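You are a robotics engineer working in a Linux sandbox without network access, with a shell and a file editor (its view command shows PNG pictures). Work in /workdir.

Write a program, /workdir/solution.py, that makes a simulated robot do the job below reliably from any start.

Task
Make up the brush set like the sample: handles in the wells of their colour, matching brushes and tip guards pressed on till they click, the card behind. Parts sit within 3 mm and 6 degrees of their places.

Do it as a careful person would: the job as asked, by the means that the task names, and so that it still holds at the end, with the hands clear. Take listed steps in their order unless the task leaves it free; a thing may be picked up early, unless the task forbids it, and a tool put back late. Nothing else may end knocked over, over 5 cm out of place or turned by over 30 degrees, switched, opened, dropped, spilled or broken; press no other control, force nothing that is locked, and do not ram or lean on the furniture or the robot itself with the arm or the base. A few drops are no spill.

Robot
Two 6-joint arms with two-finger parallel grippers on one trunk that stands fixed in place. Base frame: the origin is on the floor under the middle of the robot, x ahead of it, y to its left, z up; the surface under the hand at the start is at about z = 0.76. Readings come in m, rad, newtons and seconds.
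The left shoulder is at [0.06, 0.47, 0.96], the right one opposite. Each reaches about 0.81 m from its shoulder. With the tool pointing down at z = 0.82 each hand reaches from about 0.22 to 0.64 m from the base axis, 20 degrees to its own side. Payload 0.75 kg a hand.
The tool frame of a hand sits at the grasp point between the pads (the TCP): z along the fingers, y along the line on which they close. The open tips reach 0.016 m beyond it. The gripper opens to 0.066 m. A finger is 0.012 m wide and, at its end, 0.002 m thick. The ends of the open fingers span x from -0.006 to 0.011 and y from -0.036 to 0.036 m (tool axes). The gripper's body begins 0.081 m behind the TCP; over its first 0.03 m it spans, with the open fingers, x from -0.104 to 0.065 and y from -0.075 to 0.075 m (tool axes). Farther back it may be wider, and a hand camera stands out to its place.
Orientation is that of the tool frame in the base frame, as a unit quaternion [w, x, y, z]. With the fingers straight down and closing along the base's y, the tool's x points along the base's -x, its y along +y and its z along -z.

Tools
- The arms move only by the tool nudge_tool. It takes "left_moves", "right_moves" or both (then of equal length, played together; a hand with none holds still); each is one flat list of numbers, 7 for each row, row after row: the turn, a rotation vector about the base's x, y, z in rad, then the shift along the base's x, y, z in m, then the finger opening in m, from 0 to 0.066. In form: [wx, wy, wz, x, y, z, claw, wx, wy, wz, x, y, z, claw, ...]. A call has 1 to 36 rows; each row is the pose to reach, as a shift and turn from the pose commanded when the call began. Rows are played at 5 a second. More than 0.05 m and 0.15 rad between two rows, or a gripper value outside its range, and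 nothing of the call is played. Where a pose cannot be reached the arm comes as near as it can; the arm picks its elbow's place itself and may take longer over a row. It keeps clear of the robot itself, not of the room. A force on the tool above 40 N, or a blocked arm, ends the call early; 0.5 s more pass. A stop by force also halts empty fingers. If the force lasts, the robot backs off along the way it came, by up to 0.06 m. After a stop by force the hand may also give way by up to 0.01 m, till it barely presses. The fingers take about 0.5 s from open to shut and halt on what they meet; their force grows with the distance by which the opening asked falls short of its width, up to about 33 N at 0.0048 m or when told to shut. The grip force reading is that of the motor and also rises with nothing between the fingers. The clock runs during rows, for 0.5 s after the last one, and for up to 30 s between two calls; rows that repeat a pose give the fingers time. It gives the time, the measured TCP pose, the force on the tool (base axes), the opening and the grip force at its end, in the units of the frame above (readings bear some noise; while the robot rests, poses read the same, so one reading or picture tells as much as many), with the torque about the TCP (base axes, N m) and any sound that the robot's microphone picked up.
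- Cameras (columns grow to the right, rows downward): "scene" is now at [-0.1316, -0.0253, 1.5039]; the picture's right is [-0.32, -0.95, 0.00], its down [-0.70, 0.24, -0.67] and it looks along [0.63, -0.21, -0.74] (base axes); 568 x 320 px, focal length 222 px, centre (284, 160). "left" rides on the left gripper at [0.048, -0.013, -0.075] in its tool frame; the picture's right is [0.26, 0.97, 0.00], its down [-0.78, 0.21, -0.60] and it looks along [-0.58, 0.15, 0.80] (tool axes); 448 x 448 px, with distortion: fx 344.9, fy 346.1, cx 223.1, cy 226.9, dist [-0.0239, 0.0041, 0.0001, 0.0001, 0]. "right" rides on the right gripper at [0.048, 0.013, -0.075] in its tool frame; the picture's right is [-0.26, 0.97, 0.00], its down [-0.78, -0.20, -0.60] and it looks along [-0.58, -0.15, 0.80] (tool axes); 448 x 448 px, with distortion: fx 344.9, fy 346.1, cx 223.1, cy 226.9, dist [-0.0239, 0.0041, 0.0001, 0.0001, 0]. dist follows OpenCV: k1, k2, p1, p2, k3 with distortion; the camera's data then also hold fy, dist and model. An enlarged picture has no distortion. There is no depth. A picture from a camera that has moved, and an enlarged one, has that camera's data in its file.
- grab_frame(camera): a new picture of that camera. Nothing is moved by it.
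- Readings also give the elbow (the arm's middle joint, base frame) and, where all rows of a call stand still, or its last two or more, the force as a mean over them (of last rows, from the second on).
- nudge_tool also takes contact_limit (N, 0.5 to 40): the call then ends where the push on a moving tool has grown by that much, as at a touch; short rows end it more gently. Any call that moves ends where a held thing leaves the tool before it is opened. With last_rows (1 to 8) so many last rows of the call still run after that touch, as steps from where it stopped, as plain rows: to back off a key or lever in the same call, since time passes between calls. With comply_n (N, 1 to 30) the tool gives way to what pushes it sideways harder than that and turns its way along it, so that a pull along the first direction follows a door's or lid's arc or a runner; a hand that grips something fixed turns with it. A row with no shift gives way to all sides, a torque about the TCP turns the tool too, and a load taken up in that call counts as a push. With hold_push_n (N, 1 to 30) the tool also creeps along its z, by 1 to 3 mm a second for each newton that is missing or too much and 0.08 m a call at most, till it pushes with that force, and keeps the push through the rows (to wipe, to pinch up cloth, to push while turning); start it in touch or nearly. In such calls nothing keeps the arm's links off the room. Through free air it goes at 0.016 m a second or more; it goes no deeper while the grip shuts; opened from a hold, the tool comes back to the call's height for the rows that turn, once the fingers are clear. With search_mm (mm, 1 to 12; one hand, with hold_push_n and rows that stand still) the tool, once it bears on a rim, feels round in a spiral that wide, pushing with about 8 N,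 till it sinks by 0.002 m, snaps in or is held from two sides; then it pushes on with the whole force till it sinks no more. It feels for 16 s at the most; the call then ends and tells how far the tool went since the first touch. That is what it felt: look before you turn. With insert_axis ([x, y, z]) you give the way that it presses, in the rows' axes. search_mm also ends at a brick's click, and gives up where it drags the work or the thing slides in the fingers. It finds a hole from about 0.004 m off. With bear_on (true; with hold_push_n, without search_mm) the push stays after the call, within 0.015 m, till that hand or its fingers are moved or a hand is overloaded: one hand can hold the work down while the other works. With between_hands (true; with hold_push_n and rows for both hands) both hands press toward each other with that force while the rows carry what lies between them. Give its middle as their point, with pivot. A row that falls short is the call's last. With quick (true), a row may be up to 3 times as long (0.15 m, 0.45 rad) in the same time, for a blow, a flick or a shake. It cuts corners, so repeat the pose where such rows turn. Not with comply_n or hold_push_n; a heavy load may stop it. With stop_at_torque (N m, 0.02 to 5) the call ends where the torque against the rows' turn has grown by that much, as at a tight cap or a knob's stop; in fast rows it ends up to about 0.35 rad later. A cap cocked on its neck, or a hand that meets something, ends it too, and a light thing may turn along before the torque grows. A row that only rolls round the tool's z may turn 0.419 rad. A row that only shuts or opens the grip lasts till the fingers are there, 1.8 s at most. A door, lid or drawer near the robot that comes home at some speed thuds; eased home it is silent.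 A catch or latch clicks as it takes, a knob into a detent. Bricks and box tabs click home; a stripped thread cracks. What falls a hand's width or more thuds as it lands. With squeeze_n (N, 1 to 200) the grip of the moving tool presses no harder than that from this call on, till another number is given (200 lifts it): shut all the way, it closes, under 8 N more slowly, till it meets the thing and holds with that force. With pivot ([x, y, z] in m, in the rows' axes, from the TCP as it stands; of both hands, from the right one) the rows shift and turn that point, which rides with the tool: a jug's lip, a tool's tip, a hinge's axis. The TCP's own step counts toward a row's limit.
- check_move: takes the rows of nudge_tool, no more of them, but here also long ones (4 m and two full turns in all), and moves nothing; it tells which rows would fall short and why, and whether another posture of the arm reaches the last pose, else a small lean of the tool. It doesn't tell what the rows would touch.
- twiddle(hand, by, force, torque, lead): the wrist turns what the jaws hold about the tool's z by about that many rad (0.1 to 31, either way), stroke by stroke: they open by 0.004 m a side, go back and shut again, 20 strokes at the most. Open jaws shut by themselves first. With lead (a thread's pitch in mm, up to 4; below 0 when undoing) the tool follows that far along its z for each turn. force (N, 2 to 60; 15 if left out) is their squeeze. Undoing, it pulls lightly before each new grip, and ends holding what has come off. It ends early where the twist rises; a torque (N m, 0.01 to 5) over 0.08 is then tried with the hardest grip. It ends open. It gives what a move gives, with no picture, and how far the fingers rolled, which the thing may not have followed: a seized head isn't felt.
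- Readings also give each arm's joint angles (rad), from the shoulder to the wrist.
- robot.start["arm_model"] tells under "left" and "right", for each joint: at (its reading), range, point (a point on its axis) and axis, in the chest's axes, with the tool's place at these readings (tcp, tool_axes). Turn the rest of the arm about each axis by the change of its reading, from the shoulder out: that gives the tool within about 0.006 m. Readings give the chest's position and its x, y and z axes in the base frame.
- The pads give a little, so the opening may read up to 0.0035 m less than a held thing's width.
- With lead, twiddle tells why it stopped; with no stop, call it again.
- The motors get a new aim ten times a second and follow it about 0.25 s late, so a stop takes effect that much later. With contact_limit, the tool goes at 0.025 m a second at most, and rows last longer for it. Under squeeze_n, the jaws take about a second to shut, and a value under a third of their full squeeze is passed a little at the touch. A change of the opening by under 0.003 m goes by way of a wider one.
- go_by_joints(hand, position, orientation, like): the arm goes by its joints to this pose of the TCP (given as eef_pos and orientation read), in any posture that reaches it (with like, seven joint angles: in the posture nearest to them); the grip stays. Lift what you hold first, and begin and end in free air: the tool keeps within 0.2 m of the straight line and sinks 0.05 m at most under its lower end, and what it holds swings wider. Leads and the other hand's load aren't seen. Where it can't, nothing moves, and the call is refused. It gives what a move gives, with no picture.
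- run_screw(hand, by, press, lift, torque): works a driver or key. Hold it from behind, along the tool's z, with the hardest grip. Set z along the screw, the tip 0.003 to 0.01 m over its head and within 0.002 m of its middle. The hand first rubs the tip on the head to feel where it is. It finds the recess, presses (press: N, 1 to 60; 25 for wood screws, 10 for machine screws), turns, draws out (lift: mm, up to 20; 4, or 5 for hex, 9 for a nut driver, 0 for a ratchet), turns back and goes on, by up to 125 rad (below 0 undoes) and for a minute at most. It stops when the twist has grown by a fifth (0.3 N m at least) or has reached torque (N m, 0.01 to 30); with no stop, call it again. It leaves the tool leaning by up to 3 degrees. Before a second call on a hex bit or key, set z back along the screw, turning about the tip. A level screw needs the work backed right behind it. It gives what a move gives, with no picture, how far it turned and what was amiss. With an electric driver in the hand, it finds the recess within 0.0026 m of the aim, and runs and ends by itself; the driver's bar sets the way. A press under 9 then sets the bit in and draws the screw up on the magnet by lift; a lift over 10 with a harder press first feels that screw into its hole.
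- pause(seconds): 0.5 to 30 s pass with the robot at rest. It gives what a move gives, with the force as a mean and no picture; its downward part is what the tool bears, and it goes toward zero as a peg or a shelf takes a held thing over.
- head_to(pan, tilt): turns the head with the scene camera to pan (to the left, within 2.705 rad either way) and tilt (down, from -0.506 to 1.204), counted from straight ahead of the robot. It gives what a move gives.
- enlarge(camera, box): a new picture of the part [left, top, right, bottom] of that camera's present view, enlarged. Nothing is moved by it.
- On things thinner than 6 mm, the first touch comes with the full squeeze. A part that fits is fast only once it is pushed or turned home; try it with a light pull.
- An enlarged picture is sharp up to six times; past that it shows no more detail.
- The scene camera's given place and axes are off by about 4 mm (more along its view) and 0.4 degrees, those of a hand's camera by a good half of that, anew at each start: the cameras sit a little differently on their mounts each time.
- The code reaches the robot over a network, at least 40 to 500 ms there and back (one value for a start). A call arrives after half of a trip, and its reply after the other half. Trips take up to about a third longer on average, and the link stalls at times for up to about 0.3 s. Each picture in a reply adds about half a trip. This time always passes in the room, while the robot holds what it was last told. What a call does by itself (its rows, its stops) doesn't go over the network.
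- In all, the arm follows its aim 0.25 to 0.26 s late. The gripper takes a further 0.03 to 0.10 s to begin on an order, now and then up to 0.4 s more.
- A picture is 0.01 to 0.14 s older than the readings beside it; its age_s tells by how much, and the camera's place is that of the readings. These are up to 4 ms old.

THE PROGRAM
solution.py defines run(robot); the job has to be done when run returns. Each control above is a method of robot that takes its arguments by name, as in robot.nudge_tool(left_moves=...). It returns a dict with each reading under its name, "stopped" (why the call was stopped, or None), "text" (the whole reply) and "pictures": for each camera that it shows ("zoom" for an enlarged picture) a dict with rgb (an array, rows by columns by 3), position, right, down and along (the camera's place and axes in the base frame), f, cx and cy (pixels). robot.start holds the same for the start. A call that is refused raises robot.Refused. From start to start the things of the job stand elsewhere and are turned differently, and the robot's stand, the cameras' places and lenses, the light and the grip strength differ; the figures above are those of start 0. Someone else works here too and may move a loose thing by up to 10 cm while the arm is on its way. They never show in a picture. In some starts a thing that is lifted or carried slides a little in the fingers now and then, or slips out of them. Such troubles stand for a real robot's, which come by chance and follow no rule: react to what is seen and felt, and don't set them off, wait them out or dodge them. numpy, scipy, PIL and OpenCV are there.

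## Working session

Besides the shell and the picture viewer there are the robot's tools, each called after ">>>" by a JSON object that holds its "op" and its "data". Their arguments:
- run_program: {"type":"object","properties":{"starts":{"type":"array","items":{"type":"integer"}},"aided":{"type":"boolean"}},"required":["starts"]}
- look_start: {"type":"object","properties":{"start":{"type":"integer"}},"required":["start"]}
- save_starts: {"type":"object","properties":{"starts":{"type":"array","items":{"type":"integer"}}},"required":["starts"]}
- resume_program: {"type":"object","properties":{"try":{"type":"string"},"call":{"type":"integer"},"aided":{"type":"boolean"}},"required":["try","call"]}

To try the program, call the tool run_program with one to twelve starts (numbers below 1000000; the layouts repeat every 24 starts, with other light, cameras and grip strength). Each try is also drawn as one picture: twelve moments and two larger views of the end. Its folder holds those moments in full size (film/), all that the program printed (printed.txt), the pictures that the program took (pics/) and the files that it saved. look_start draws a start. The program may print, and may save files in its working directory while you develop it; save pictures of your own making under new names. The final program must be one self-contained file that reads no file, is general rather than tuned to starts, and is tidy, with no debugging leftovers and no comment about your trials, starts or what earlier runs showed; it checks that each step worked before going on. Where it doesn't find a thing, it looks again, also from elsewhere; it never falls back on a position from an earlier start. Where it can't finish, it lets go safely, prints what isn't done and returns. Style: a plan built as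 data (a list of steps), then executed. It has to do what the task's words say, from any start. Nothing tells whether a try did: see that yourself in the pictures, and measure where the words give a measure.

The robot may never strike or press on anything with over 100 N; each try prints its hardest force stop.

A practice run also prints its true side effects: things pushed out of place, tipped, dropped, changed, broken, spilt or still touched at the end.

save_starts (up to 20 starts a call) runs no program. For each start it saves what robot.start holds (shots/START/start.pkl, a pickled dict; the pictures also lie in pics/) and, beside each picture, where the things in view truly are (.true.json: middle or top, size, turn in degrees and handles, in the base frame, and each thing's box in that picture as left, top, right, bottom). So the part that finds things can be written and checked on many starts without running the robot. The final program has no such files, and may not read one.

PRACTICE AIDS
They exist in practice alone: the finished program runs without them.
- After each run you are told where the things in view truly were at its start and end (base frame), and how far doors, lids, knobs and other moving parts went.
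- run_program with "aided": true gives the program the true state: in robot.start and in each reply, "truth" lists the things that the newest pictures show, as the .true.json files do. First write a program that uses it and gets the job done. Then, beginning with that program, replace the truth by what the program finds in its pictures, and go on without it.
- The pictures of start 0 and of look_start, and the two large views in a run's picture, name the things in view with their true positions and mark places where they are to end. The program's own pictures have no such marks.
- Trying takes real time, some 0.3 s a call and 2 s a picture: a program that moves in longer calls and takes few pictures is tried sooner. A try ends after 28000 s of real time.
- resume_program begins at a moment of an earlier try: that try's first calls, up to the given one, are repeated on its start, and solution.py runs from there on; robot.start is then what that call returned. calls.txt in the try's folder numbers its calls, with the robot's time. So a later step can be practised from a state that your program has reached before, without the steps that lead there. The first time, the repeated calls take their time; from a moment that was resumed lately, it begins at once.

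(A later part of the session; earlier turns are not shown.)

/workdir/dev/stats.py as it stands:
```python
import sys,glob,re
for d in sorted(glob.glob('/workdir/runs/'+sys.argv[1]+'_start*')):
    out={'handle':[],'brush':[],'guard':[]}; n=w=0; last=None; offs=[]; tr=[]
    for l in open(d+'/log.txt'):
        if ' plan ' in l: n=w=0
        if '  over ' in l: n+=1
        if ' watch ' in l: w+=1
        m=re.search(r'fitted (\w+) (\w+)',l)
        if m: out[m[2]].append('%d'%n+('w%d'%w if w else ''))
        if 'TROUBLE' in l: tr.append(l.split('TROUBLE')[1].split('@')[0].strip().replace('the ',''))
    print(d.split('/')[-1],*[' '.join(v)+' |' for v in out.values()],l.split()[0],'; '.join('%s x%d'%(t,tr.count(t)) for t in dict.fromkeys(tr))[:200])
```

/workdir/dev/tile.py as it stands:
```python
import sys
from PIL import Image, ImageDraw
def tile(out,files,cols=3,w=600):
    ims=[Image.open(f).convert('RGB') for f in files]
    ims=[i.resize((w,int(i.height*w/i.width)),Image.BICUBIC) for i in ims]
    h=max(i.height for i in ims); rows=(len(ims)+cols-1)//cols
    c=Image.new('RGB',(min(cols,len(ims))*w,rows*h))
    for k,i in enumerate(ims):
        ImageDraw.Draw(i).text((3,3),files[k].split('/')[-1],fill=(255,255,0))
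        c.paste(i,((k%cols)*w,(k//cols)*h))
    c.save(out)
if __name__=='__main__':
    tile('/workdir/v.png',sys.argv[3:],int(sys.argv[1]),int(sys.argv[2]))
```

>>> {"op": "run_program", "data": {"starts": [101,109,112,113,118,119,120,121,122,123,133,137]}}

```text
start 101: the program ran to its end; ended at 674 s after 399 calls; force stops 0; side effects: none; picture: runs/026_start101/film.png
truly, at the start (base frame, m): empty brush stand middle [0.421, -0.129, 0.778], turned -170.0 degrees; red handle middle [0.467, 0.075, 0.809], turned -82.0 degrees; yellow handle middle [0.452, 0.182, 0.809], turned -82.0 degrees; green handle middle [0.474, 0.022, 0.809], turned -82.0 degrees; blue handle middle [0.459, 0.129, 0.809], turned -82.0 degrees; header card middle [0.511, -0.381, 0.826], turned -89.0 degrees; thin nylon brush middle [0.401, -0.355, 0.837], turned -89.0 degrees; red tip guard middle [0.38, 0.009, 0.777], turned -82.0 degrees; slim nylon brush middle [0.402, -0.463, 0.837], turned -89.0 degrees; yellow tip guard middle [0.365, 0.116, 0.777], turned -82.0 degrees; medium nylon brush middle [0.401, -0.301, 0.837], turned -89.0 degrees; green tip guard middle [0.376, 0.175, 0.777], turned 27.0 degrees; thick nylon brush middle [0.402, -0.409, 0.837], turned -89.0 degrees; blue tip guard middle [0.373, 0.062, 0.777], turned -82.0 degrees; handle board middle [0.418, 0.096, 0.77], turned -82.0 degrees; brush board middle [0.451, -0.382, 0.772], turned -89.0 degrees
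truly, at the end (base frame, m): empty brush stand middle [0.421, -0.129, 0.778], turned -170.0 degrees; red handle middle [0.489, -0.104, 0.808], turned -61.0 degrees; yellow handle middle [0.442, -0.113, 0.808], turned -51.0 degrees; green handle middle [0.394, -0.122, 0.808], turned -112.0 degrees; blue handle middle [0.348, -0.131, 0.808], turned -170.0 degrees; header card middle [0.424, -0.151, 0.826], turned -170.0 degrees; thin nylon brush middle [0.489, -0.104, 0.901], turned -16.0 degrees; red tip guard middle [0.489, -0.104, 0.968], turned -101.0 degrees; slim nylon brush middle [0.442, -0.113, 0.901], turned -19.0 degrees; yellow tip guard middle [0.442, -0.113, 0.968], turned -121.0 degrees; medium nylon brush middle [0.394, -0.122, 0.901], turned -18.0 degrees; green tip guard middle [0.394, -0.122, 0.968], turned 6.0 degrees; thick nylon brush middle [0.348, -0.131, 0.901], turned -48.0 degrees; blue tip guard middle [0.348, -0.131, 0.968], turned -91.0 degrees
truly, parts that move: bench drawer slides from 0 (shut) to 250 (open) mm: 0 at the start, 0 to 0 on the way, 0 at the end; black feeder lever turns from 0 (shut) to 8 (open) degrees: -0 at the start, -0 to -0 on the way, -0 at the end

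start 109: the program ran to its end; ended at 926 s after 440 calls; force stops 0; side effects: none; picture: runs/026_start109/film.png
truly, at the start (base frame, m): empty brush stand middle [0.364, -0.129, 0.778], turned -91.0 degrees; red handle middle [0.502, 0.085, 0.809], turned -89.0 degrees; yellow handle middle [0.5, 0.193, 0.809], turned -89.0 degrees; green handle middle [0.504, 0.031, 0.809], turned -89.0 degrees; blue handle middle [0.501, 0.139, 0.809], turned -89.0 degrees; header card middle [0.485, -0.406, 0.826], turned -84.0 degrees; thin nylon brush middle [0.373, -0.392, 0.837], turned -84.0 degrees; red tip guard middle [0.399, 0.037, 0.777], turned 12.0 degrees; slim nylon brush middle [0.385, -0.499, 0.837], turned -84.0 degrees; yellow tip guard middle [0.406, 0.137, 0.777], turned -89.0 degrees; medium nylon brush middle [0.367, -0.338, 0.837], turned -84.0 degrees; green tip guard middle [0.408, 0.205, 0.777], turned 155.0 degrees; thick nylon brush middle [0.303, -0.497, 0.777], turned 110.0 degrees; blue tip guard middle [0.407, 0.083, 0.777], turned -89.0 degrees; handle board middle [0.457, 0.111, 0.77], turned -89.0 degrees; brush board middle [0.426, -0.413, 0.772], turned -84.0 degrees
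truly, at the end (base frame, m): empty brush stand middle [0.364, -0.129, 0.778], turned -91.0 degrees; red handle middle [0.356, -0.057, 0.808], turned -90.0 degrees; yellow handle middle [0.354, -0.105, 0.808], turned -139.0 degrees; green handle middle [0.353, -0.153, 0.808], turned -44.0 degrees; blue handle middle [0.352, -0.201, 0.808], turned -111.0 degrees; header card middle [0.385, -0.13, 0.825], turned -91.0 degrees; thin nylon brush middle [0.356, -0.057, 0.901], turned -76.0 degrees; red tip guard middle [0.356, -0.057, 0.968], turned -19.0 degrees; slim nylon brush middle [0.354, -0.105, 0.901], turned 174.0 degrees; yellow tip guard middle [0.354, -0.105, 0.968], turned -170.0 degrees; medium nylon brush middle [0.353, -0.153, 0.901], turned -46.0 degrees; green tip guard middle [0.353, -0.153, 0.968], turned -164.0 degrees; thick nylon brush middle [0.352, -0.2, 0.901], turned -87.0 degrees; blue tip guard middle [0.352, -0.2, 0.968], turned -89.0 degrees; brush board middle [0.431, -0.413, 0.772], turned -83.0 degrees
truly, parts that move: bench drawer slides from 0 (shut) to 250 (open) mm: 0 at the start, 0 to 0 on the way, 0 at the end; black feeder lever turns from 0 (shut) to 8 (open) degrees: -0 at the start, -0 to -0 on the way, -0 at the end; green start button slides from 0 (shut) to 3 (open) mm: -0 at the start, -0 to -0 on the way, -0 at the end

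start 112: the program ran to its end; ended at 866 s after 439 calls; force stops 0; side effects: none; picture: runs/026_start112/film.png
truly, at the start (base frame, m): empty brush stand middle [0.43, -0.137, 0.778], turned -119.0 degrees; red handle middle [0.472, 0.133, 0.809], turned -86.0 degrees; yellow handle middle [0.465, 0.241, 0.809], turned -86.0 degrees; green handle middle [0.476, 0.079, 0.809], turned -86.0 degrees; blue handle middle [0.469, 0.187, 0.809], turned -86.0 degrees; header card middle [0.476, -0.414, 0.826], turned -95.0 degrees; thin nylon brush middle [0.369, -0.377, 0.837], turned -95.0 degrees; red tip guard middle [0.381, 0.073, 0.777], turned -86.0 degrees; slim nylon brush middle [0.359, -0.485, 0.837], turned -95.0 degrees; yellow tip guard middle [0.374, 0.181, 0.777], turned -86.0 degrees; medium nylon brush middle [0.374, -0.324, 0.837], turned -95.0 degrees; green tip guard middle [0.37, 0.235, 0.777], turned -86.0 degrees; thick nylon brush middle [0.364, -0.431, 0.837], turned -95.0 degrees; blue tip guard middle [0.393, 0.137, 0.777], turned 140.0 degrees; handle board middle [0.425, 0.157, 0.77], turned -86.0 degrees; half-bald tube brush middle [0.61, 0.015, 0.768], turned -90.0 degrees
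truly, at the end (base frame, m): empty brush stand middle [0.43, -0.137, 0.778], turned -119.0 degrees; red handle middle [0.456, -0.068, 0.808], turned -62.0 degrees; yellow handle middle [0.432, -0.11, 0.808], turned -54.0 degrees; green handle middle [0.409, -0.153, 0.808], turned -134.0 degrees; blue handle middle [0.387, -0.194, 0.808], turned -134.0 degrees; header card middle [0.449, -0.147, 0.825], turned -119.0 degrees; thin nylon brush middle [0.456, -0.068, 0.901], turned -93.0 degrees; red tip guard middle [0.456, -0.068, 0.968], turned -104.0 degrees; slim nylon brush middle [0.432, -0.11, 0.901], turned -93.0 degrees; yellow tip guard middle [0.432, -0.11, 0.968], turned -64.0 degrees; medium nylon brush middle [0.409, -0.153, 0.901], turned -95.0 degrees; green tip guard middle [0.409, -0.153, 0.968], turned -94.0 degrees; thick nylon brush middle [0.387, -0.194, 0.901], turned -24.0 degrees; blue tip guard middle [0.387, -0.194, 0.968], turned 141.0 degrees; brush board middle [0.418, -0.409, 0.772], turned -95.0 degrees
truly, parts that move: bench drawer slides from 0 (shut) to 250 (open) mm: 0 at the start, 0 to 0 on the way, 0 at the end; black feeder lever turns from 0 (shut) to 8 (open) degrees: -0 at the start, -0 to -0 on the way, -0 at the end; blue rod lock knob turns from 0 (shut) to 120 (open) degrees: -0 at the start, -0 to -0 on the way, -0 at the end; picker slide slides from 0 (shut) to 22 (open) mm: -0 at the start, -0 to -0 on the way, -0 at the end

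start 113: the program ran to its end; ended at 877 s after 493 calls; force stops 0; side effects: none; picture: runs/026_start113/film.png
truly, at the start (base frame, m): empty brush stand middle [0.479, -0.146, 0.778], turned -93.0 degrees; red handle middle [0.468, 0.144, 0.809], turned -81.0 degrees; yellow handle middle [0.452, 0.251, 0.809], turned -81.0 degrees; green handle middle [0.467, 0.118, 0.809], turned -55.0 degrees; blue handle middle [0.46, 0.197, 0.809], turned -81.0 degrees; header card middle [0.491, -0.438, 0.826], turned -99.0 degrees; thin nylon brush middle [0.387, -0.394, 0.837], turned -99.0 degrees; red tip guard middle [0.382, 0.077, 0.777], turned -81.0 degrees; slim nylon brush middle [0.37, -0.501, 0.837], turned -99.0 degrees; yellow tip guard middle [0.352, 0.164, 0.777], turned -59.0 degrees; medium nylon brush middle [0.395, -0.341, 0.837], turned -99.0 degrees; green tip guard middle [0.358, 0.237, 0.777], turned -81.0 degrees; thick nylon brush middle [0.397, -0.53, 0.787], turned 167.0 degrees; blue tip guard middle [0.374, 0.13, 0.777], turned -81.0 degrees; handle board middle [0.42, 0.164, 0.77], turned -81.0 degrees; brush board middle [0.432, -0.428, 0.772], turned -99.0 degrees
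truly, at the end (base frame, m): empty brush stand middle [0.479, -0.146, 0.778], turned -93.0 degrees; red handle middle [0.472, -0.073, 0.808], turned -41.0 degrees; yellow handle middle [0.47, -0.122, 0.808], turned -85.0 degrees; green handle middle [0.467, -0.17, 0.808], turned -17.0 degrees; blue handle middle [0.464, -0.217, 0.808], turned -114.0 degrees; header card middle [0.5, -0.148, 0.825], turned -93.0 degrees; thin nylon brush middle [0.472, -0.073, 0.901], turned -82.0 degrees; red tip guard middle [0.472, -0.073, 0.968], turned -95.0 degrees; slim nylon brush middle [0.47, -0.122, 0.901], turned -142.0 degrees; yellow tip guard middle [0.47, -0.122, 0.968], turned -42.0 degrees; medium nylon brush middle [0.467, -0.17, 0.901], turned -88.0 degrees; green tip guard middle [0.467, -0.17, 0.968], turned -94.0 degrees; thick nylon brush middle [0.464, -0.217, 0.901], turned -114.0 degrees; blue tip guard middle [0.464, -0.217, 0.968], turned -104.0 degrees; brush board middle [0.43, -0.428, 0.772], turned -100.0 degrees
truly, parts that move: bench drawer slides from 0 (shut) to 250 (open) mm: 0 at the start, 0 to 0 on the way, 0 at the end; black feeder lever turns from 0 (shut) to 8 (open) degrees: -0 at the start, -0 to -0 on the way, -0 at the end; blue rod lock knob turns from 0 (shut) to 120 (open) degrees: -0 at the start, -0 to -0 on the way, -0 at the end; picker slide slides from 0 (shut) to 22 (open) mm: -0 at the start, -0 to -0 on the way, -0 at the end; green start button slides from 0 (shut) to 3 (open) mm: -0 at the start, -0 to -0 on the way, -0 at the end

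start 118: the program ran to its end; ended at 757 s after 421 calls; force stops 0; side effects: none; picture: runs/026_start118/film.png
truly, at the start (base frame, m): empty brush stand middle [0.365, -0.063, 0.778], turned 138.0 degrees; red handle middle [0.459, 0.148, 0.809], turned -94.0 degrees; yellow handle middle [0.467, 0.255, 0.809], turned -94.0 degrees; green handle middle [0.455, 0.094, 0.809], turned -94.0 degrees; blue handle middle [0.463, 0.201, 0.809], turned -94.0 degrees; header card middle [0.442, -0.366, 0.826], turned -89.0 degrees; thin nylon brush middle [0.331, -0.341, 0.837], turned -89.0 degrees; red tip guard middle [0.36, 0.101, 0.777], turned -94.0 degrees; slim nylon brush middle [0.334, -0.449, 0.837], turned -89.0 degrees; yellow tip guard middle [0.368, 0.208, 0.777], turned -94.0 degrees; medium nylon brush middle [0.33, -0.287, 0.837], turned -89.0 degrees; green tip guard middle [0.38, 0.247, 0.777], turned 175.0 degrees; thick nylon brush middle [0.332, -0.395, 0.837], turned -89.0 degrees; blue tip guard middle [0.364, 0.154, 0.777], turned -94.0 degrees; brush board middle [0.382, -0.367, 0.772], turned -89.0 degrees; handle board middle [0.416, 0.178, 0.77], turned -94.0 degrees
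truly, at the end (base frame, m): empty brush stand middle [0.365, -0.063, 0.778], turned 138.0 degrees; red handle middle [0.426, -0.104, 0.808], turned -139.0 degrees; yellow handle middle [0.39, -0.071, 0.808], turned -79.0 degrees; green handle middle [0.354, -0.04, 0.808], turned -109.0 degrees; blue handle middle [0.319, -0.007, 0.808], turned -85.0 degrees; header card middle [0.352, -0.079, 0.826], turned 138.0 degrees; thin nylon brush middle [0.426, -0.104, 0.901], turned 78.0 degrees; red tip guard middle [0.426, -0.104, 0.968], turned -7.0 degrees; slim nylon brush middle [0.39, -0.071, 0.901], turned -111.0 degrees; yellow tip guard middle [0.39, -0.071, 0.968], turned -45.0 degrees; medium nylon brush middle [0.354, -0.04, 0.901], turned -41.0 degrees; green tip guard middle [0.354, -0.04, 0.968], turned -127.0 degrees; thick nylon brush middle [0.319, -0.007, 0.901], turned -21.0 degrees; blue tip guard middle [0.319, -0.007, 0.968], turned -77.0 degrees
truly, parts that move: bench drawer slides from 0 (shut) to 250 (open) mm: 0 at the start, 0 to 0 on the way, 0 at the end; black feeder lever turns from 0 (shut) to 8 (open) degrees: -0 at the start, -0 to -0 on the way, -0 at the end; green start button slides from 0 (shut) to 3 (open) mm: -0 at the start, -0 to -0 on the way, -0 at the end; hook spindle turns from 0 (shut) to 360 (open) degrees: 0 at the start, 0 to 0 on the way, 0 at the end

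start 119: the program ran to its end; ended at 889 s after 485 calls; force stops 0; side effects: none; picture: runs/026_start119/film.png
truly, at the start (base frame, m): empty brush stand middle [0.433, -0.134, 0.778], turned 21.0 degrees; red handle middle [0.47, 0.104, 0.809], turned -86.0 degrees; yellow handle middle [0.462, 0.212, 0.809], turned -86.0 degrees; green handle middle [0.475, 0.05, 0.809], turned -86.0 degrees; blue handle middle [0.466, 0.158, 0.809], turned -86.0 degrees; header card middle [0.502, -0.4, 0.826], turned -90.0 degrees; thin nylon brush middle [0.392, -0.374, 0.837], turned -90.0 degrees; red tip guard middle [0.38, 0.043, 0.777], turned -86.0 degrees; slim nylon brush middle [0.392, -0.482, 0.837], turned -90.0 degrees; yellow tip guard middle [0.372, 0.151, 0.777], turned -86.0 degrees; medium nylon brush middle [0.391, -0.32, 0.837], turned -90.0 degrees; green tip guard middle [0.367, 0.205, 0.777], turned -86.0 degrees; thick nylon brush middle [0.392, -0.428, 0.837], turned -90.0 degrees; blue tip guard middle [0.39, 0.114, 0.777], turned 132.0 degrees; handle board middle [0.423, 0.128, 0.77], turned -86.0 degrees; brush board middle [0.442, -0.401, 0.772], turned -90.0 degrees
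truly, at the end (base frame, m): empty brush stand middle [0.433, -0.134, 0.778], turned 21.0 degrees; red handle middle [0.37, -0.17, 0.808], turned -174.0 degrees; yellow handle middle [0.415, -0.153, 0.808], turned -154.0 degrees; green handle middle [0.459, -0.136, 0.808], turned -135.0 degrees; blue handle middle [0.504, -0.119, 0.808], turned -145.0 degrees; header card middle [0.425, -0.115, 0.825], turned 21.0 degrees; thin nylon brush middle [0.37, -0.17, 0.901], turned -52.0 degrees; red tip guard middle [0.37, -0.17, 0.968], turned -106.0 degrees; slim nylon brush middle [0.415, -0.153, 0.901], turned -63.0 degrees; yellow tip guard middle [0.415, -0.153, 0.968], turned -45.0 degrees; medium nylon brush middle [0.459, -0.136, 0.901], turned 19.0 degrees; green tip guard middle [0.459, -0.136, 0.968], turned -95.0 degrees; thick nylon brush middle [0.504, -0.119, 0.901], turned -10.0 degrees; blue tip guard middle [0.504, -0.119, 0.968], turned 103.0 degrees
truly, parts that move: bench drawer slides from 0 (shut) to 250 (open) mm: 0 at the start, 0 to 0 on the way, 0 at the end; black feeder lever turns from 0 (shut) to 8 (open) degrees: -0 at the start, -0 to -0 on the way, -0 at the end; blue rod lock knob turns from 0 (shut) to 120 (open) degrees: -0 at the start, -0 to -0 on the way, -0 at the end; picker slide slides from 0 (shut) to 22 (open) mm: -0 at the start, -0 to -0 on the way, -0 at the end
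the card is not where it should be

start 120: the program ran to its end; ended at 763 s after 425 calls; force stops 0; side effects: none; picture: runs/026_start120/film.png
truly, at the start (base frame, m): empty brush stand middle [0.407, -0.146, 0.778], turned 155.0 degrees; red handle middle [0.454, 0.103, 0.809], turned -90.0 degrees; yellow handle middle [0.455, 0.211, 0.809], turned -90.0 degrees; green handle middle [0.454, 0.049, 0.809], turned -90.0 degrees; blue handle middle [0.455, 0.157, 0.809], turned -90.0 degrees; header card middle [0.501, -0.406, 0.826], turned -82.0 degrees; thin nylon brush middle [0.389, -0.394, 0.837], turned -82.0 degrees; red tip guard middle [0.365, 0.065, 0.777], turned 93.0 degrees; slim nylon brush middle [0.403, -0.501, 0.837], turned -82.0 degrees; yellow tip guard middle [0.379, 0.172, 0.777], turned -46.0 degrees; medium nylon brush middle [0.381, -0.341, 0.837], turned -82.0 degrees; green tip guard middle [0.36, 0.212, 0.777], turned -90.0 degrees; thick nylon brush middle [0.396, -0.448, 0.837], turned -82.0 degrees; blue tip guard middle [0.359, 0.104, 0.777], turned -90.0 degrees; handle board middle [0.409, 0.13, 0.77], turned -90.0 degrees; brush board middle [0.442, -0.414, 0.772], turned -82.0 degrees
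truly, at the end (base frame, m): empty brush stand middle [0.407, -0.146, 0.778], turned 155.0 degrees; red handle middle [0.478, -0.166, 0.808], turned -75.0 degrees; yellow handle middle [0.434, -0.146, 0.808], turned 159.0 degrees; green handle middle [0.39, -0.126, 0.808], turned -6.0 degrees; blue handle middle [0.346, -0.106, 0.808], turned -63.0 degrees; header card middle [0.399, -0.166, 0.825], turned 155.0 degrees; thin nylon brush middle [0.478, -0.166, 0.901], turned -8.0 degrees; red tip guard middle [0.478, -0.166, 0.968], turned 68.0 degrees; slim nylon brush middle [0.434, -0.146, 0.901], turned -25.0 degrees; yellow tip guard middle [0.434, -0.146, 0.968], turned -130.0 degrees; medium nylon brush middle [0.39, -0.126, 0.901], turned -16.0 degrees; green tip guard middle [0.39, -0.126, 0.968], turned -134.0 degrees; thick nylon brush middle [0.346, -0.106, 0.901], turned -65.0 degrees; blue tip guard middle [0.346, -0.106, 0.968], turned -104.0 degrees
truly, parts that move: bench drawer slides from 0 (shut) to 250 (open) mm: 0 at the start, 0 to 0 on the way, 0 at the end; black feeder lever turns from 0 (shut) to 8 (open) degrees: -0 at the start, -0 to -0 on the way, -0 at the end

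start 121: the program ran to its end; ended at 882 s after 465 calls; force stops 0; side effects: none; picture: runs/026_start121/film.png
truly, at the start (base frame, m): empty brush stand middle [0.444, -0.119, 0.778], turned -42.0 degrees; red handle middle [0.469, 0.091, 0.809], turned -89.0 degrees; yellow handle middle [0.467, 0.199, 0.809], turned -89.0 degrees; green handle middle [0.47, 0.037, 0.809], turned -89.0 degrees; blue handle middle [0.468, 0.145, 0.809], turned -89.0 degrees; header card middle [0.461, -0.378, 0.826], turned -91.0 degrees; thin nylon brush middle [0.351, -0.349, 0.837], turned -91.0 degrees; red tip guard middle [0.375, 0.035, 0.777], turned -89.0 degrees; slim nylon brush middle [0.349, -0.457, 0.837], turned -91.0 degrees; yellow tip guard middle [0.373, 0.143, 0.777], turned -89.0 degrees; medium nylon brush middle [0.353, -0.295, 0.837], turned -91.0 degrees; green tip guard middle [0.372, 0.197, 0.777], turned -89.0 degrees; thick nylon brush middle [0.35, -0.403, 0.837], turned -91.0 degrees; blue tip guard middle [0.374, 0.089, 0.777], turned -89.0 degrees; handle board middle [0.424, 0.117, 0.77], turned -89.0 degrees; brush board middle [0.401, -0.377, 0.772], turned -91.0 degrees
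truly, at the end (base frame, m): empty brush stand middle [0.444, -0.119, 0.778], turned -42.0 degrees; red handle middle [0.384, -0.079, 0.808], turned -60.0 degrees; yellow handle middle [0.419, -0.111, 0.808], turned -61.0 degrees; green handle middle [0.454, -0.143, 0.808], turned -109.0 degrees; blue handle middle [0.491, -0.176, 0.808], turned 145.0 degrees; header card middle [0.458, -0.104, 0.825], turned -42.0 degrees; thin nylon brush middle [0.384, -0.079, 0.901], turned -57.0 degrees; red tip guard middle [0.384, -0.079, 0.968], turned -91.0 degrees; slim nylon brush middle [0.419, -0.111, 0.901], turned -125.0 degrees; yellow tip guard middle [0.419, -0.111, 0.968], turned -110.0 degrees; medium nylon brush middle [0.454, -0.143, 0.901], turned 47.0 degrees; green tip guard middle [0.454, -0.143, 0.968], turned -146.0 degrees; thick nylon brush middle [0.491, -0.176, 0.901], turned -97.0 degrees; blue tip guard middle [0.491, -0.176, 0.968], turned 179.0 degrees
truly, parts that move: bench drawer slides from 0 (shut) to 250 (open) mm: 0 at the start, 0 to 0 on the way, 0 at the end; black feeder lever turns from 0 (shut) to 8 (open) degrees: -0 at the start, -0 to -0 on the way, -0 at the end; blue rod lock knob turns from 0 (shut) to 120 (open) degrees: -0 at the start, -0 to -0 on the way, -0 at the end; picker slide slides from 0 (shut) to 22 (open) mm: -0 at the start, -0 to -0 on the way, -0 at the end

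start 122: the program ran to its end; ended at 675 s after 397 calls; force stops 0; side effects: none; picture: runs/026_start122/film.png
truly, at the start (base frame, m): empty brush stand middle [0.426, -0.113, 0.778], turned -173.0 degrees; red handle middle [0.459, 0.081, 0.809], turned -89.0 degrees; yellow handle middle [0.457, 0.189, 0.809], turned -89.0 degrees; green handle middle [0.459, 0.027, 0.809], turned -89.0 degrees; blue handle middle [0.458, 0.135, 0.809], turned -89.0 degrees; header card middle [0.505, -0.402, 0.826], turned -86.0 degrees; thin nylon brush middle [0.394, -0.382, 0.837], turned -86.0 degrees; red tip guard middle [0.363, 0.014, 0.777], turned -129.0 degrees; slim nylon brush middle [0.401, -0.49, 0.837], turned -86.0 degrees; yellow tip guard middle [0.363, 0.134, 0.777], turned -89.0 degrees; medium nylon brush middle [0.391, -0.328, 0.837], turned -86.0 degrees; green tip guard middle [0.362, 0.188, 0.777], turned -89.0 degrees; thick nylon brush middle [0.397, -0.436, 0.837], turned -86.0 degrees; blue tip guard middle [0.364, 0.08, 0.777], turned -89.0 degrees; handle board middle [0.413, 0.107, 0.77], turned -89.0 degrees; brush board middle [0.446, -0.406, 0.772], turned -86.0 degrees
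truly, at the end (base frame, m): empty brush stand middle [0.426, -0.113, 0.778], turned -173.0 degrees; red handle middle [0.497, -0.093, 0.808], turned -126.0 degrees; yellow handle middle [0.449, -0.099, 0.808], turned -62.0 degrees; green handle middle [0.401, -0.104, 0.808], turned -110.0 degrees; blue handle middle [0.353, -0.111, 0.808], turned -163.0 degrees; header card middle [0.429, -0.135, 0.826], turned -173.0 degrees; thin nylon brush middle [0.497, -0.093, 0.901], turned 40.0 degrees; red tip guard middle [0.497, -0.093, 0.968], turned -155.0 degrees; slim nylon brush middle [0.449, -0.099, 0.901], turned 50.0 degrees; yellow tip guard middle [0.449, -0.099, 0.968], turned -123.0 degrees; medium nylon brush middle [0.401, -0.104, 0.901], turned -60.0 degrees; green tip guard middle [0.401, -0.104, 0.968], turned -112.0 degrees; thick nylon brush middle [0.353, -0.111, 0.901], turned -39.0 degrees; blue tip guard middle [0.353, -0.111, 0.968], turned -102.0 degrees
truly, parts that move: bench drawer slides from 0 (shut) to 250 (open) mm: 0 at the start, 0 to 0 on the way, 0 at the end; black feeder lever turns from 0 (shut) to 8 (open) degrees: -0 at the start, -0 to -0 on the way, -0 at the end

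start 123: the program ran to its end; ended at 782 s after 424 calls; force stops 0; side effects: none; picture: runs/026_start123/film.png
truly, at the start (base frame, m): empty brush stand middle [0.418, -0.089, 0.778], turned -172.0 degrees; red handle middle [0.478, 0.121, 0.809], turned -86.0 degrees; yellow handle middle [0.47, 0.229, 0.809], turned -86.0 degrees; green handle middle [0.482, 0.067, 0.809], turned -86.0 degrees; blue handle middle [0.474, 0.175, 0.809], turned -86.0 degrees; header card middle [0.497, -0.35, 0.826], turned -85.0 degrees; thin nylon brush middle [0.385, -0.333, 0.837], turned -85.0 degrees; red tip guard middle [0.393, 0.073, 0.777], turned -53.0 degrees; slim nylon brush middle [0.395, -0.44, 0.837], turned -85.0 degrees; yellow tip guard middle [0.379, 0.168, 0.777], turned -86.0 degrees; medium nylon brush middle [0.381, -0.279, 0.837], turned -85.0 degrees; green tip guard middle [0.375, 0.238, 0.777], turned -48.0 degrees; thick nylon brush middle [0.39, -0.386, 0.837], turned -85.0 degrees; blue tip guard middle [0.374, 0.104, 0.777], turned 12.0 degrees; brush board middle [0.438, -0.355, 0.772], turned -85.0 degrees; handle board middle [0.431, 0.145, 0.77], turned -86.0 degrees
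truly, at the end (base frame, m): empty brush stand middle [0.418, -0.089, 0.778], turned -172.0 degrees; red handle middle [0.489, -0.068, 0.808], turned 174.0 degrees; yellow handle middle [0.441, -0.075, 0.808], turned -76.0 degrees; green handle middle [0.393, -0.081, 0.808], turned -128.0 degrees; blue handle middle [0.346, -0.087, 0.808], turned -88.0 degrees; header card middle [0.421, -0.11, 0.825], turned -172.0 degrees; thin nylon brush middle [0.489, -0.068, 0.901], turned -21.0 degrees; red tip guard middle [0.489, -0.068, 0.968], turned -65.0 degrees; slim nylon brush middle [0.441, -0.075, 0.901], turned 37.0 degrees; yellow tip guard middle [0.441, -0.075, 0.968], turned 174.0 degrees; medium nylon brush middle [0.393, -0.081, 0.901], turned 3.0 degrees; green tip guard middle [0.393, -0.081, 0.968], turned -129.0 degrees; thick nylon brush middle [0.346, -0.087, 0.901], turned -55.0 degrees; blue tip guard middle [0.346, -0.087, 0.968], turned 1.0 degrees
truly, parts that move: bench drawer slides from 0 (shut) to 250 (open) mm: 0 at the start, 0 to 0 on the way, 0 at the end; black feeder lever turns from 0 (shut) to 8 (open) degrees: -0 at the start, -0 to -0 on the way, -0 at the end; picker slide slides from 0 (shut) to 22 (open) mm: -0 at the start, -0 to -0 on the way, -0 at the end

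start 133: the program ran to its end; ended at 828 s after 458 calls; force stops 0; side effects: none; picture: runs/026_start133/film.png
truly, at the start (base frame, m): empty brush stand middle [0.364, -0.129, 0.778], turned -91.0 degrees; red handle middle [0.502, 0.085, 0.809], turned -89.0 degrees; yellow handle middle [0.5, 0.193, 0.809], turned -89.0 degrees; green handle middle [0.504, 0.031, 0.809], turned -89.0 degrees; blue handle middle [0.501, 0.139, 0.809], turned -89.0 degrees; header card middle [0.485, -0.406, 0.826], turned -84.0 degrees; thin nylon brush middle [0.373, -0.392, 0.837], turned -84.0 degrees; red tip guard middle [0.399, 0.037, 0.777], turned 12.0 degrees; slim nylon brush middle [0.385, -0.499, 0.837], turned -84.0 degrees; yellow tip guard middle [0.406, 0.137, 0.777], turned -89.0 degrees; medium nylon brush middle [0.367, -0.338, 0.837], turned -84.0 degrees; green tip guard middle [0.408, 0.205, 0.777], turned 155.0 degrees; thick nylon brush middle [0.303, -0.497, 0.777], turned 110.0 degrees; blue tip guard middle [0.407, 0.083, 0.777], turned -89.0 degrees; handle board middle [0.457, 0.111, 0.77], turned -89.0 degrees; bench drawer middle [0.408, -0.07, 0.669], slid to 0.0 (shut 0.0, open 0.25)
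truly, at the end (base frame, m): empty brush stand middle [0.364, -0.129, 0.778], turned -91.0 degrees; red handle middle [0.356, -0.057, 0.808], turned -91.0 degrees; yellow handle middle [0.354, -0.104, 0.808], turned -141.0 degrees; green handle middle [0.353, -0.153, 0.808], turned -42.0 degrees; blue handle middle [0.352, -0.201, 0.808], turned -110.0 degrees; header card middle [0.385, -0.13, 0.825], turned -91.0 degrees; thin nylon brush middle [0.356, -0.057, 0.901], turned -61.0 degrees; red tip guard middle [0.356, -0.057, 0.968], turned -19.0 degrees; slim nylon brush middle [0.355, -0.104, 0.901], turned 176.0 degrees; yellow tip guard middle [0.355, -0.104, 0.968], turned -60.0 degrees; medium nylon brush middle [0.353, -0.153, 0.901], turned -45.0 degrees; green tip guard middle [0.353, -0.153, 0.968], turned -176.0 degrees; thick nylon brush middle [0.352, -0.201, 0.901], turned -66.0 degrees; blue tip guard middle [0.352, -0.201, 0.968], turned -88.0 degrees; brush board middle [0.427, -0.412, 0.772], turned -84.0 degrees
truly, parts that move: bench drawer slides from 0 (shut) to 250 (open) mm: 0 at the start, 0 to 0 on the way, 0 at the end; black feeder lever turns from 0 (shut) to 8 (open) degrees: -0 at the start, -0 to -0 on the way, -0 at the end; picker slide slides from 0 (shut) to 22 (open) mm: -0 at the start, -0 to -0 on the way, -0 at the end; green start button slides from 0 (shut) to 3 (open) mm: -0 at the start, -0 to -0 on the way, -0 at the end; blue rod lock knob turns from 0 (shut) to 120 (open) degrees: -0 at the start, -0 to -0 on the way, -0 at the end

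start 137: the program ran to its end; ended at 923 s after 501 calls; force stops 1, the hardest at 40 N; side effects: none; picture: runs/026_start137/film.png
truly, at the start (base frame, m): empty brush stand middle [0.479, -0.146, 0.778], turned -93.0 degrees; red handle middle [0.468, 0.144, 0.809], turned -81.0 degrees; yellow handle middle [0.452, 0.251, 0.809], turned -81.0 degrees; green handle middle [0.467, 0.118, 0.809], turned -55.0 degrees; blue handle middle [0.46, 0.197, 0.809], turned -81.0 degrees; header card middle [0.491, -0.438, 0.826], turned -99.0 degrees; thin nylon brush middle [0.387, -0.394, 0.837], turned -99.0 degrees; red tip guard middle [0.382, 0.077, 0.777], turned -81.0 degrees; slim nylon brush middle [0.37, -0.501, 0.837], turned -99.0 degrees; yellow tip guard middle [0.352, 0.164, 0.777], turned -59.0 degrees; medium nylon brush middle [0.395, -0.341, 0.837], turned -99.0 degrees; thick nylon brush middle [0.397, -0.53, 0.787], turned 167.0 degrees; blue tip guard middle [0.374, 0.13, 0.777], turned -81.0 degrees; handle board middle [0.42, 0.164, 0.77], turned -81.0 degrees; bench drawer middle [0.408, -0.07, 0.669], slid to 0.0 (shut 0.0, open 0.25); half-bald tube brush middle [0.61, 0.015, 0.768], turned -90.0 degrees
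truly, at the end (base frame, m): empty brush stand middle [0.479, -0.146, 0.778], turned -93.0 degrees; red handle middle [0.472, -0.073, 0.808], turned -43.0 degrees; yellow handle middle [0.47, -0.122, 0.808], turned -85.0 degrees; green handle middle [0.467, -0.17, 0.808], turned -17.0 degrees; blue handle middle [0.464, -0.217, 0.808], turned -116.0 degrees; header card middle [0.5, -0.148, 0.825], turned -93.0 degrees; thin nylon brush middle [0.472, -0.073, 0.901], turned -92.0 degrees; red tip guard middle [0.472, -0.073, 0.968], turned -76.0 degrees; slim nylon brush middle [0.47, -0.122, 0.901], turned -141.0 degrees; yellow tip guard middle [0.47, -0.122, 0.968], turned -42.0 degrees; medium nylon brush middle [0.467, -0.17, 0.901], turned -87.0 degrees; green tip guard middle [0.467, -0.17, 0.968], turned -103.0 degrees; thick nylon brush middle [0.464, -0.217, 0.901], turned -97.0 degrees; blue tip guard middle [0.464, -0.217, 0.968], turned -115.0 degrees; brush board middle [0.43, -0.428, 0.772], turned -100.0 degrees
truly, parts that move: bench drawer slides from 0 (shut) to 250 (open) mm: 0 at the start, 0 to 0 on the way, 0 at the end; black feeder lever turns from 0 (shut) to 8 (open) degrees: -0 at the start, -0 to -0 on the way, -0 at the end; blue rod lock knob turns from 0 (shut) to 120 (open) degrees: -0 at the start, -0 to -0 on the way, -0 at the end; picker slide slides from 0 (shut) to 22 (open) mm: -0 at the start, -0 to -0 on the way, -0 at the end; white clamp lever turns from 0 (shut) to 60 (open) degrees: 0 at the start, 0 to 0 on the way, 0 at the end; taped feeder weight slides from 50 (shut) to 158 (open) mm: 49.4 at the start, 49.4 to 49.4 on the way, 49.4 at the end; green start button slides from 0 (shut) to 3 (open) mm: -0 at the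 start, -0 to -0 on the way, -0 at the end
the right arm was stopped: stopped in row 6 (right hand): the force on
```

```bash
cd /workdir/dev; python3 stats.py 026; grep -n -B14 -A12 "TROUBLE" ../runs/026_start137/log.txt | grep -v "found\|shows" | cut -c1-220
```

```text
026_start101 1 1 1 1 | 1 1 1 1 | 1w2 1w2 1w2 1w2 | 673.4 
026_start109 1 1 1 2w1 | 1 1 1 1 | 1w2 1w2 1w2 1w2 | 923.1 
026_start112 1 1 1 1 | 1 1 1 1 | 1w2 1w2 1w2 1w2 | 864.1 
026_start113 1 1 1 4w5 | 1 1 1 1 | 1w2 1w2 1w2 1w2 | 876.0 
026_start118 2w1 1 1 1 | 1 1 1 1 | 1w2 1w2 1w2 1w2 | 756.5 
026_start119 1 1 1 1 | 1 1 1 1 | 1w2 1w2 1w2 1w2 | 888.6 card is not where it should be x1
026_start120 1 1 1 1 | 1 1 1 1 | 1w2 1w2 1w3 1w2 | 762.6 
026_start121 2w1 1 1 1 | 1 1 1 1 | 1w2 1w2 1w2 1w2 | 881.1 
026_start122 1 1 1 1 | 1 1 1 1 | 1w2 1w2 1w2 1w2 | 675.0 
026_start123 1 1 1 1 | 1 1 1 1 | 1w2 1w2 1w2 1w2 | 781.1 
026_start133 1 1 1 1 | 1 1 1 1 | 1w2 1w2 1w2 1w2 | 827.4 
026_start137 1 1 1 1 | 1 1 1 0 | 1w2 1w2 1w2 1w2 | 921.8 right arm was stopped: stopped in row 6 (right hand): force on tool passed its limit at 40 N (readings are from after stop); commanded pose is now measured one x1
243- 431.6 #240   down e [-0.3,-0.0,0.4] w12.7 F [0.7,0.4,2.7] off [-0.4,0.0,-13.6]
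244- 432.9 #241   > nudge_tool None heard: snap
245- 432.9 #241   press 5 e [-1.0,-0.6,-1.0] w12.7 F [0.2,0.6,10.0] off [-1.1,-0.3,-15.0]
246- 438.2 #246 sight yellow brush [0.4672,-0.1183,0.8329] [-0.0,0.7,-0.5,-0.6,0.3,-0.0] 0.8409
247- 438.2 #246 fitted yellow brush [-1.0,0.8,-1.4,-0.4,0.5,49.9]
248- 438.2 #246 CHECKPOINT
249- 438.2 #246 plan None None 45 None None False
251- 452.2 #250 sight blue brush [0.3915,-0.4643,0.7744] [0.0,0.1,-0.2,-3.7,-3.4,-1.1] 0.9439
252- 452.2 #250 CHECKPOINT
253- 452.2 #250 plan blue brush right 5.983 [-0.1,0.5,1.9,0.2,1.0,1.3] 0.009 False
254- 461.2 #252 sight blue brush [0.3905,-0.4645,0.7744] [-0.9,-0.2,0.0,-0.4,-1.3,-0.7] 0.988
255- 464.7 #254 settle right 0 [17.6,-5.5,18.1] [-9.9,-40.0,-26.0,7.5,-10.4,-4.9] [0.0,0.0,0.0,0.0,0.0,0.0] [-1.0,-1.0,-1.0,-1.0,1.0,1.0]
256- 466.4 #255   > nudge_tool stopped in row 6 (right hand): the force on the tool passed its limit at 40 N (the readings are from after the stop); the commanded pose is now the measured one stops so far: 1, the hardest
257: 466.4 #255 TROUBLE the right arm was stopped: stopped in row 6 (right hand): the force on the tool passed its limit at 40 N (the readings are from after the stop); the commanded pose is now the measured one @ fit_ne
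258- 467.7 #256   > nudge_tool None stops so far: 1, the hardest at 40 N
259- 467.7 #256 CHECKPOINT
260- 467.7 #256 SURVEY
261- 468.6 #257   > go_by_joints None stops so far: 1, the hardest at 40 N
262- 472.4 #258   > nudge_tool None stops so far: 1, the hardest at 40 N
263- 472.4 #261 stand score 3.077
264- 472.4 #262 set [-0.5,-0.0,1.0,0.4,0.1,0.4] 0.781
```

```bash
cd /workdir/dev; grep -n -B10 -A3 "TROUBLE" ../runs/026_start119/log.txt | cut -c1-200; cat ../runs/026_*/log.txt | grep "stand off" | awk '{print $5,$6}' | sort -k2 -g | awk '{a[NR]=$0} END {for(i=1;i<=NR;i+=6) printf "%s; ", a[i]; print a[NR-1], a[NR]}'; grep -c "stand off 0" ../runs/026_*/log.txt; grep -h " tips " ../runs/026_*/log.txt | cut -c1-120
```

```text
426- 744.9 #430 plan card 3.065 [0.6,0.7,1.3,-0.6,1.6,2.3]
427- 756.1 #432 card [0.5006,-0.4021,0.7683] grasp [-77.2,-0.0,92.7] 45
428- 773.0 #435 settle right 0 [0.5053,0.0646,0.9074] [-1.8,-6.0,3.1,6.7,-7.3,0.4] [0.0,0.0,0.0,0.0,0.0,0.0] [-1.0,-1.0,-1.0,-1.0,1.0,-1.0]
429- 774.3 #436   at e [-0.1,0.3,-0.6] w32.0 F [-3.1,-2.5,2.0] 
430- 775.7 #437   shut e [0.1,0.6,-0.9] w1.8 F [-3.9,-3.0,2.8] 
431- 777.1 #438   up e [-1.4,-0.2,-3.4] w1.8 F [2.3,-0.1,-4.2] 
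432- 778.4 #439 CHECKPOINT
433- 784.8 #441 set [-0.1,-2.9,-0.1,0.4,0.0,-0.7] 0.4737
434- 799.3 #444 set [2.0,0.3,-0.8,0.5,-0.0,0.3] 0.6029
435- 799.3 #445 band [2.5,-0.0,-2.5,-0.0,0.0,-0.0]
436: 799.3 #445 TROUBLE the card is not where it should be @ fit_card>slot_card>slot_card>sight_held_card>sight_card
437- 803.3 #447 CHECKPOINT
438- 803.3 #447 SURVEY
439- 820.5 #454 stand score 3.112
33 0.2256; 34 0.2454; 29 0.2654; 31 0.2829; 33 0.3108; 29 0.3211; 28 0.3616; 23 0.3868; 19 0.4029; 24 0.4147; 25 0.4223; 27 0.4379; 20 0.4513; 19 0.4954; 12 0.5326; 13 0.6111; 19 0.6583 12 0.7536
../runs/026_start101/log.txt:0
../runs/026_start109/log.txt:0
../runs/026_start112/log.txt:0
../runs/026_start113/log.txt:0
../runs/026_start118/log.txt:0
../runs/026_start119/log.txt:0
../runs/026_start120/log.txt:0
../runs/026_start121/log.txt:0
../runs/026_start122/log.txt:0
../runs/026_start123/log.txt:0
../runs/026_start133/log.txt:0
../runs/026_start137/log.txt:0
  28.7 #18 tips right [-2.5,-16.1,92.0] [-2.5,-16.2,92.1] [-2.5,-16.1,91.9] [-2.5,-16.1,92.0]
  48.8 #27 tips left [1.7,-16.3,97.5] [1.7,-16.3,97.2] [1.6,-16.2,97.5] [1.7,-16.3,97.7]
  36.9 #18 tips right [0.3,-16.0,98.8] [0.4,-16.0,98.9] [0.4,-16.0,98.9] [0.4,-16.0,98.9]
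  60.0 #27 tips left [2.4,-16.9,100.8] [2.4,-17.0,100.9] [2.4,-16.9,100.8] [2.4,-16.9,100.7]
  33.1 #18 tips right [1.0,-20.0,100.4] [1.0,-19.9,100.3] [1.0,-20.0,100.4] [1.0,-20.0,100.3]
  55.2 #27 tips left [1.7,-17.1,97.5] [1.7,-17.1,97.5] [1.7,-17.1,97.5] [1.6,-17.1,97.6]
  29.7 #18 tips right [0.6,-14.4,98.2] [0.6,-14.4,98.2] [0.6,-14.4,98.1] [0.6,-14.4,98.0]
  51.9 #27 tips left [1.9,-17.3,99.6] [1.9,-17.4,99.7] [1.9,-17.3,99.5] [1.9,-17.4,99.7]
  31.3 #18 tips right [1.4,-16.0,102.9] [1.5,-16.0,102.9] [1.5,-15.9,103.1] [1.5,-16.0,103.1]
  51.5 #27 tips left [0.6,-18.9,101.4] [0.6,-18.9,101.3] [0.6,-18.9,101.3] [0.6,-18.9,101.3]
  30.8 #18 tips right [-0.1,-17.6,99.5] [-0.1,-17.6,99.5] [-0.1,-17.7,99.5] [-0.1,-17.6,99.4]
  51.6 #27 tips left [2.0,-17.8,103.7] [2.0,-17.8,103.7] [2.0,-17.8,103.7] [2.0,-17.8,103.7]
  31.4 #18 tips right [-2.2,-17.6,99.2] [-2.2,-17.4,99.0] [-2.2,-17.6,99.3] [-2.3,-17.5,99.1]
  51.7 #27 tips left [1.8,-19.3,98.3] [1.8,-19.4,98.3] [1.8,-19.3,98.3] [1.8,-19.3,98.3]
  30.4 #18 tips right [-1.2,-17.2,100.8] [-1.2,-17.2,100.7] [-1.2,-17.2,100.8] [-1.2,-17.2,100.8]
  51.2 #27 tips left [1.5,-19.5,98.3] [1.5,-19.5,98.4] [1.5,-19.5,98.3] [1.5,-19.5,98.3]
  29.0 #18 tips right [-1.4,-19.4,98.6] [-1.4,-19.1,98.2] [-1.5,-19.1,98.1] [-1.4,-19.1,98.4]
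  49.9 #27 tips left [-0.4,-19.9,95.5] [-0.4,-19.9,95.5] [-0.4,-19.8,95.5] [-0.4,-20.0,95.7]
  31.4 #18 tips right [0.0,-18.0,101.1] [0.0,-17.9,100.8] [0.0,-17.9,100.9] [0.0,-17.9,100.9]
  52.9 #27 tips left [0.5,-15.4,101.0] [0.5,-15.4,101.0] [0.5,-15.4,101.0] [0.5,-15.4,101.0]
  31.0 #18 tips right [-1.9,-17.1,95.3] [-1.9,-17.1,95.2] [-1.9,-17.1,95.2] [-1.9,-17.1,95.3]
  53.0 #27 tips left [1.1,-19.2,96.2] [1.2,-19.3,96.3] [1.2,-19.3,96.3] [1.2,-19.2,96.1]
  32.1 #18 tips right [-1.9,-16.6,99.6] [-1.9,-16.6,99.6] [-1.9,-16.6,99.5] [-1.9,-16.6,99.6]
  55.2 #27 tips left [3.2,-17.7,104.3] [3.2,-17.9,104.4] [3.2,-17.8,104.4] [3.2,-17.8,104.4]
```

```bash
cd /workdir; sed -n 249,290p runs/026_start137/log.txt | cut -c1-200; ls runs/026_start137/fits | awk -F'[_.]' '$2>=246 && $2<=275' | tr '\n' ' '; ls runs/026_start137/film; sed -n 250,258p runs/026_start137/calls.txt | cut -c1-300; grep -n "blue brush" runs/026_start113/log.txt | head -12 | cut -c1-200
```

```text
 438.2 #246 plan None None 45 None None False
 447.1 #248 found blue brush [0.3921,-0.4645,0.7741] False 0 0.9791
 452.2 #250 sight blue brush [0.3915,-0.4643,0.7744] [0.0,0.1,-0.2,-3.7,-3.4,-1.1] 0.9439
 452.2 #250 CHECKPOINT
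 452.2 #250 plan blue brush right 5.983 [-0.1,0.5,1.9,0.2,1.0,1.3] 0.009 False
 461.2 #252 sight blue brush [0.3905,-0.4645,0.7744] [-0.9,-0.2,0.0,-0.4,-1.3,-0.7] 0.988
 464.7 #254 settle right 0 [17.6,-5.5,18.1] [-9.9,-40.0,-26.0,7.5,-10.4,-4.9] [0.0,0.0,0.0,0.0,0.0,0.0] [-1.0,-1.0,-1.0,-1.0,1.0,1.0]
 466.4 #255   > nudge_tool stopped in row 6 (right hand): the force on the tool passed its limit at 40 N (the readings are from after the stop); the commanded pose is now the measured one stops so far
 466.4 #255 TROUBLE the right arm was stopped: stopped in row 6 (right hand): the force on the tool passed its limit at 40 N (the readings are from after the stop); the commanded pose is now the measu
 467.7 #256   > nudge_tool None stops so far: 1, the hardest at 40 N
 467.7 #256 CHECKPOINT
 467.7 #256 SURVEY
 468.6 #257   > go_by_joints None stops so far: 1, the hardest at 40 N
 472.4 #258   > nudge_tool None stops so far: 1, the hardest at 40 N
 472.4 #261 stand score 3.077
 472.4 #262 set [-0.5,-0.0,1.0,0.4,0.1,0.4] 0.781
 472.4 #263 shows red handle 1
 472.4 #263 shows yellow handle 1
 472.4 #263 shows green handle 1
 472.4 #263 shows blue handle 1
 472.4 #263 shows red brush 1
 472.4 #263 shows yellow brush 1
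 472.4 #263 shows green brush 1
 472.4 #263 found green guard [0.3586,0.2402,0.7690] True 0 0.6462
 472.4 #263 found blue brush [0.3955,-0.4633,0.7741] False 0 0.7021
 472.4 #263 found blue guard [0.3754,0.1335,0.7690] True 0 0.5567
 472.4 #263 found red guard [0.3836,0.0798,0.7690] True 0 0.9138
 472.4 #263 found yellow guard [0.3523,0.1670,0.7690] True 0 1.011
 472.4 #263 spots [0.3240,0.0000,0.7690] [0.3240,-0.0360,0.7690] [0.4000,0.0000,0.7690] [0.3240,-0.0720,0.7690] [0.3940,-0.0360,0.7690]
 472.4 #263 CHECKPOINT
 472.4 #263 plan None None 45 None None False
 482.1 #264   > nudge_tool None stops so far: 1, the hardest at 40 N
 482.1 #265 found blue brush [0.3919,-0.4644,0.7741] False 0 0.988
 487.2 #266   > nudge_tool None stops so far: 1, the hardest at 40 N
 487.2 #267 sight blue brush [0.3915,-0.4635,0.7743] [-0.1,0.9,0.4,-5.0,-2.3,-2.1] 0.9817
 487.2 #267 CHECKPOINT
 487.2 #267 plan blue brush right 9.858 [-0.1,0.3,2.2,0.2,0.7,1.2] 0.009 False
 497.7 #268   > nudge_tool None stops so far: 1, the hardest at 40 N
 497.7 #269 sight blue brush [0.3904,-0.4643,0.7745] [-1.1,-0.8,0.2,-0.8,7.0,-1.7] 0.9937
 499.3 #270   > nudge_tool None stops so far: 1, the hardest at 40 N
 501.1 #271   > nudge_tool None stops so far: 1, the hardest at 40 N
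 501.1 #271 settle right 0 [-1.0,0.8,-1.0] [2.9,4.6,-1.2,1.5,0.3,3.1] [0.0,0.0,0.0,0.0,0.0,0.0] [-1.0,-1.0,-1.0,-1.0,1.0,1.0]
082_246.jpg 083_248.jpg 084_250.jpg 085_252.jpg 086_262.jpg 087_263.jpg 088_263.jpg 089_263.jpg 090_265.jpg 091_267.jpg 092_269.jpg 093_274.jpg 00_0s.png
01_22s.png
02_72s.png
03_105s.png
04_152s.png
05_193s.png
06_287s.png
07_368s.png
08_525s.png
09_646s.png
10_851s.png
11_923s.png
250 452.4 s enlarge
251 461.2 s nudge_tool
252 461.4 s enlarge
253 462.8 s nudge_tool
254 464.7 s nudge_tool
255 466.4 s nudge_tool
256 467.7 s nudge_tool
257 468.6 s go_by_joints
258 472.4 s nudge_tool
9:   5.5 #8 found blue brush [0.3930,-0.4585,0.7741] False 0 0.7918
36:  51.9 #31 found blue brush [0.3898,-0.4623,0.7741] False 0 0.7915
199: 346.8 #208 found blue brush [0.3906,-0.4621,0.7741] False 0 0.7844
284: 502.0 #288 found blue brush [0.3919,-0.4625,0.7741] False 0 0.942
285: 507.0 #290 sight blue brush [0.3919,-0.4625,0.7737] [0.8,-0.1,-1.0,-3.4,-0.6,-1.2] 0.8942
287: 507.0 #290 plan blue brush right 8.802 [0.0,0.2,2.3,-0.4,0.4,1.8] 0.009 False
288: 517.4 #292 sight blue brush [0.3920,-0.4626,0.7730] [0.1,-0.1,-0.7,-0.0,0.2,-0.8] 0.8726
291: 522.7 #296 sight blue brush [0.3921,-0.4628,0.7728] [0.1,-0.2,-0.2,-0.0,0.2,-0.2] 0.8467
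295: 527.4 #300 held blue brush [0.8,4.1,0.4,-0.4,-0.4,0.2] 0.0124 0.9545
297: 538.9 #303 held blue brush [0.1,-0.2,0.0,0.0,0.3,-0.6] 0.0124 0.8857
299: 540.5 #305 held blue brush [-0.1,-0.2,0.0,0.0,-0.0,-0.0] 0.0124 0.9014
308: 553.4 #315 sight blue brush [0.4639,-0.2124,0.8331] [-0.3,0.4,0.6,-0.1,0.1,-0.0] 0.9753
```

```bash
cd /workdir; python3 dev/tile.py 3 520 $(ls runs/026_start137/fits/* | awk -F'[_.]' '$(NF-1)>=248 && $(NF-1)<=275' | head -12)
```

```text
(no output)
```

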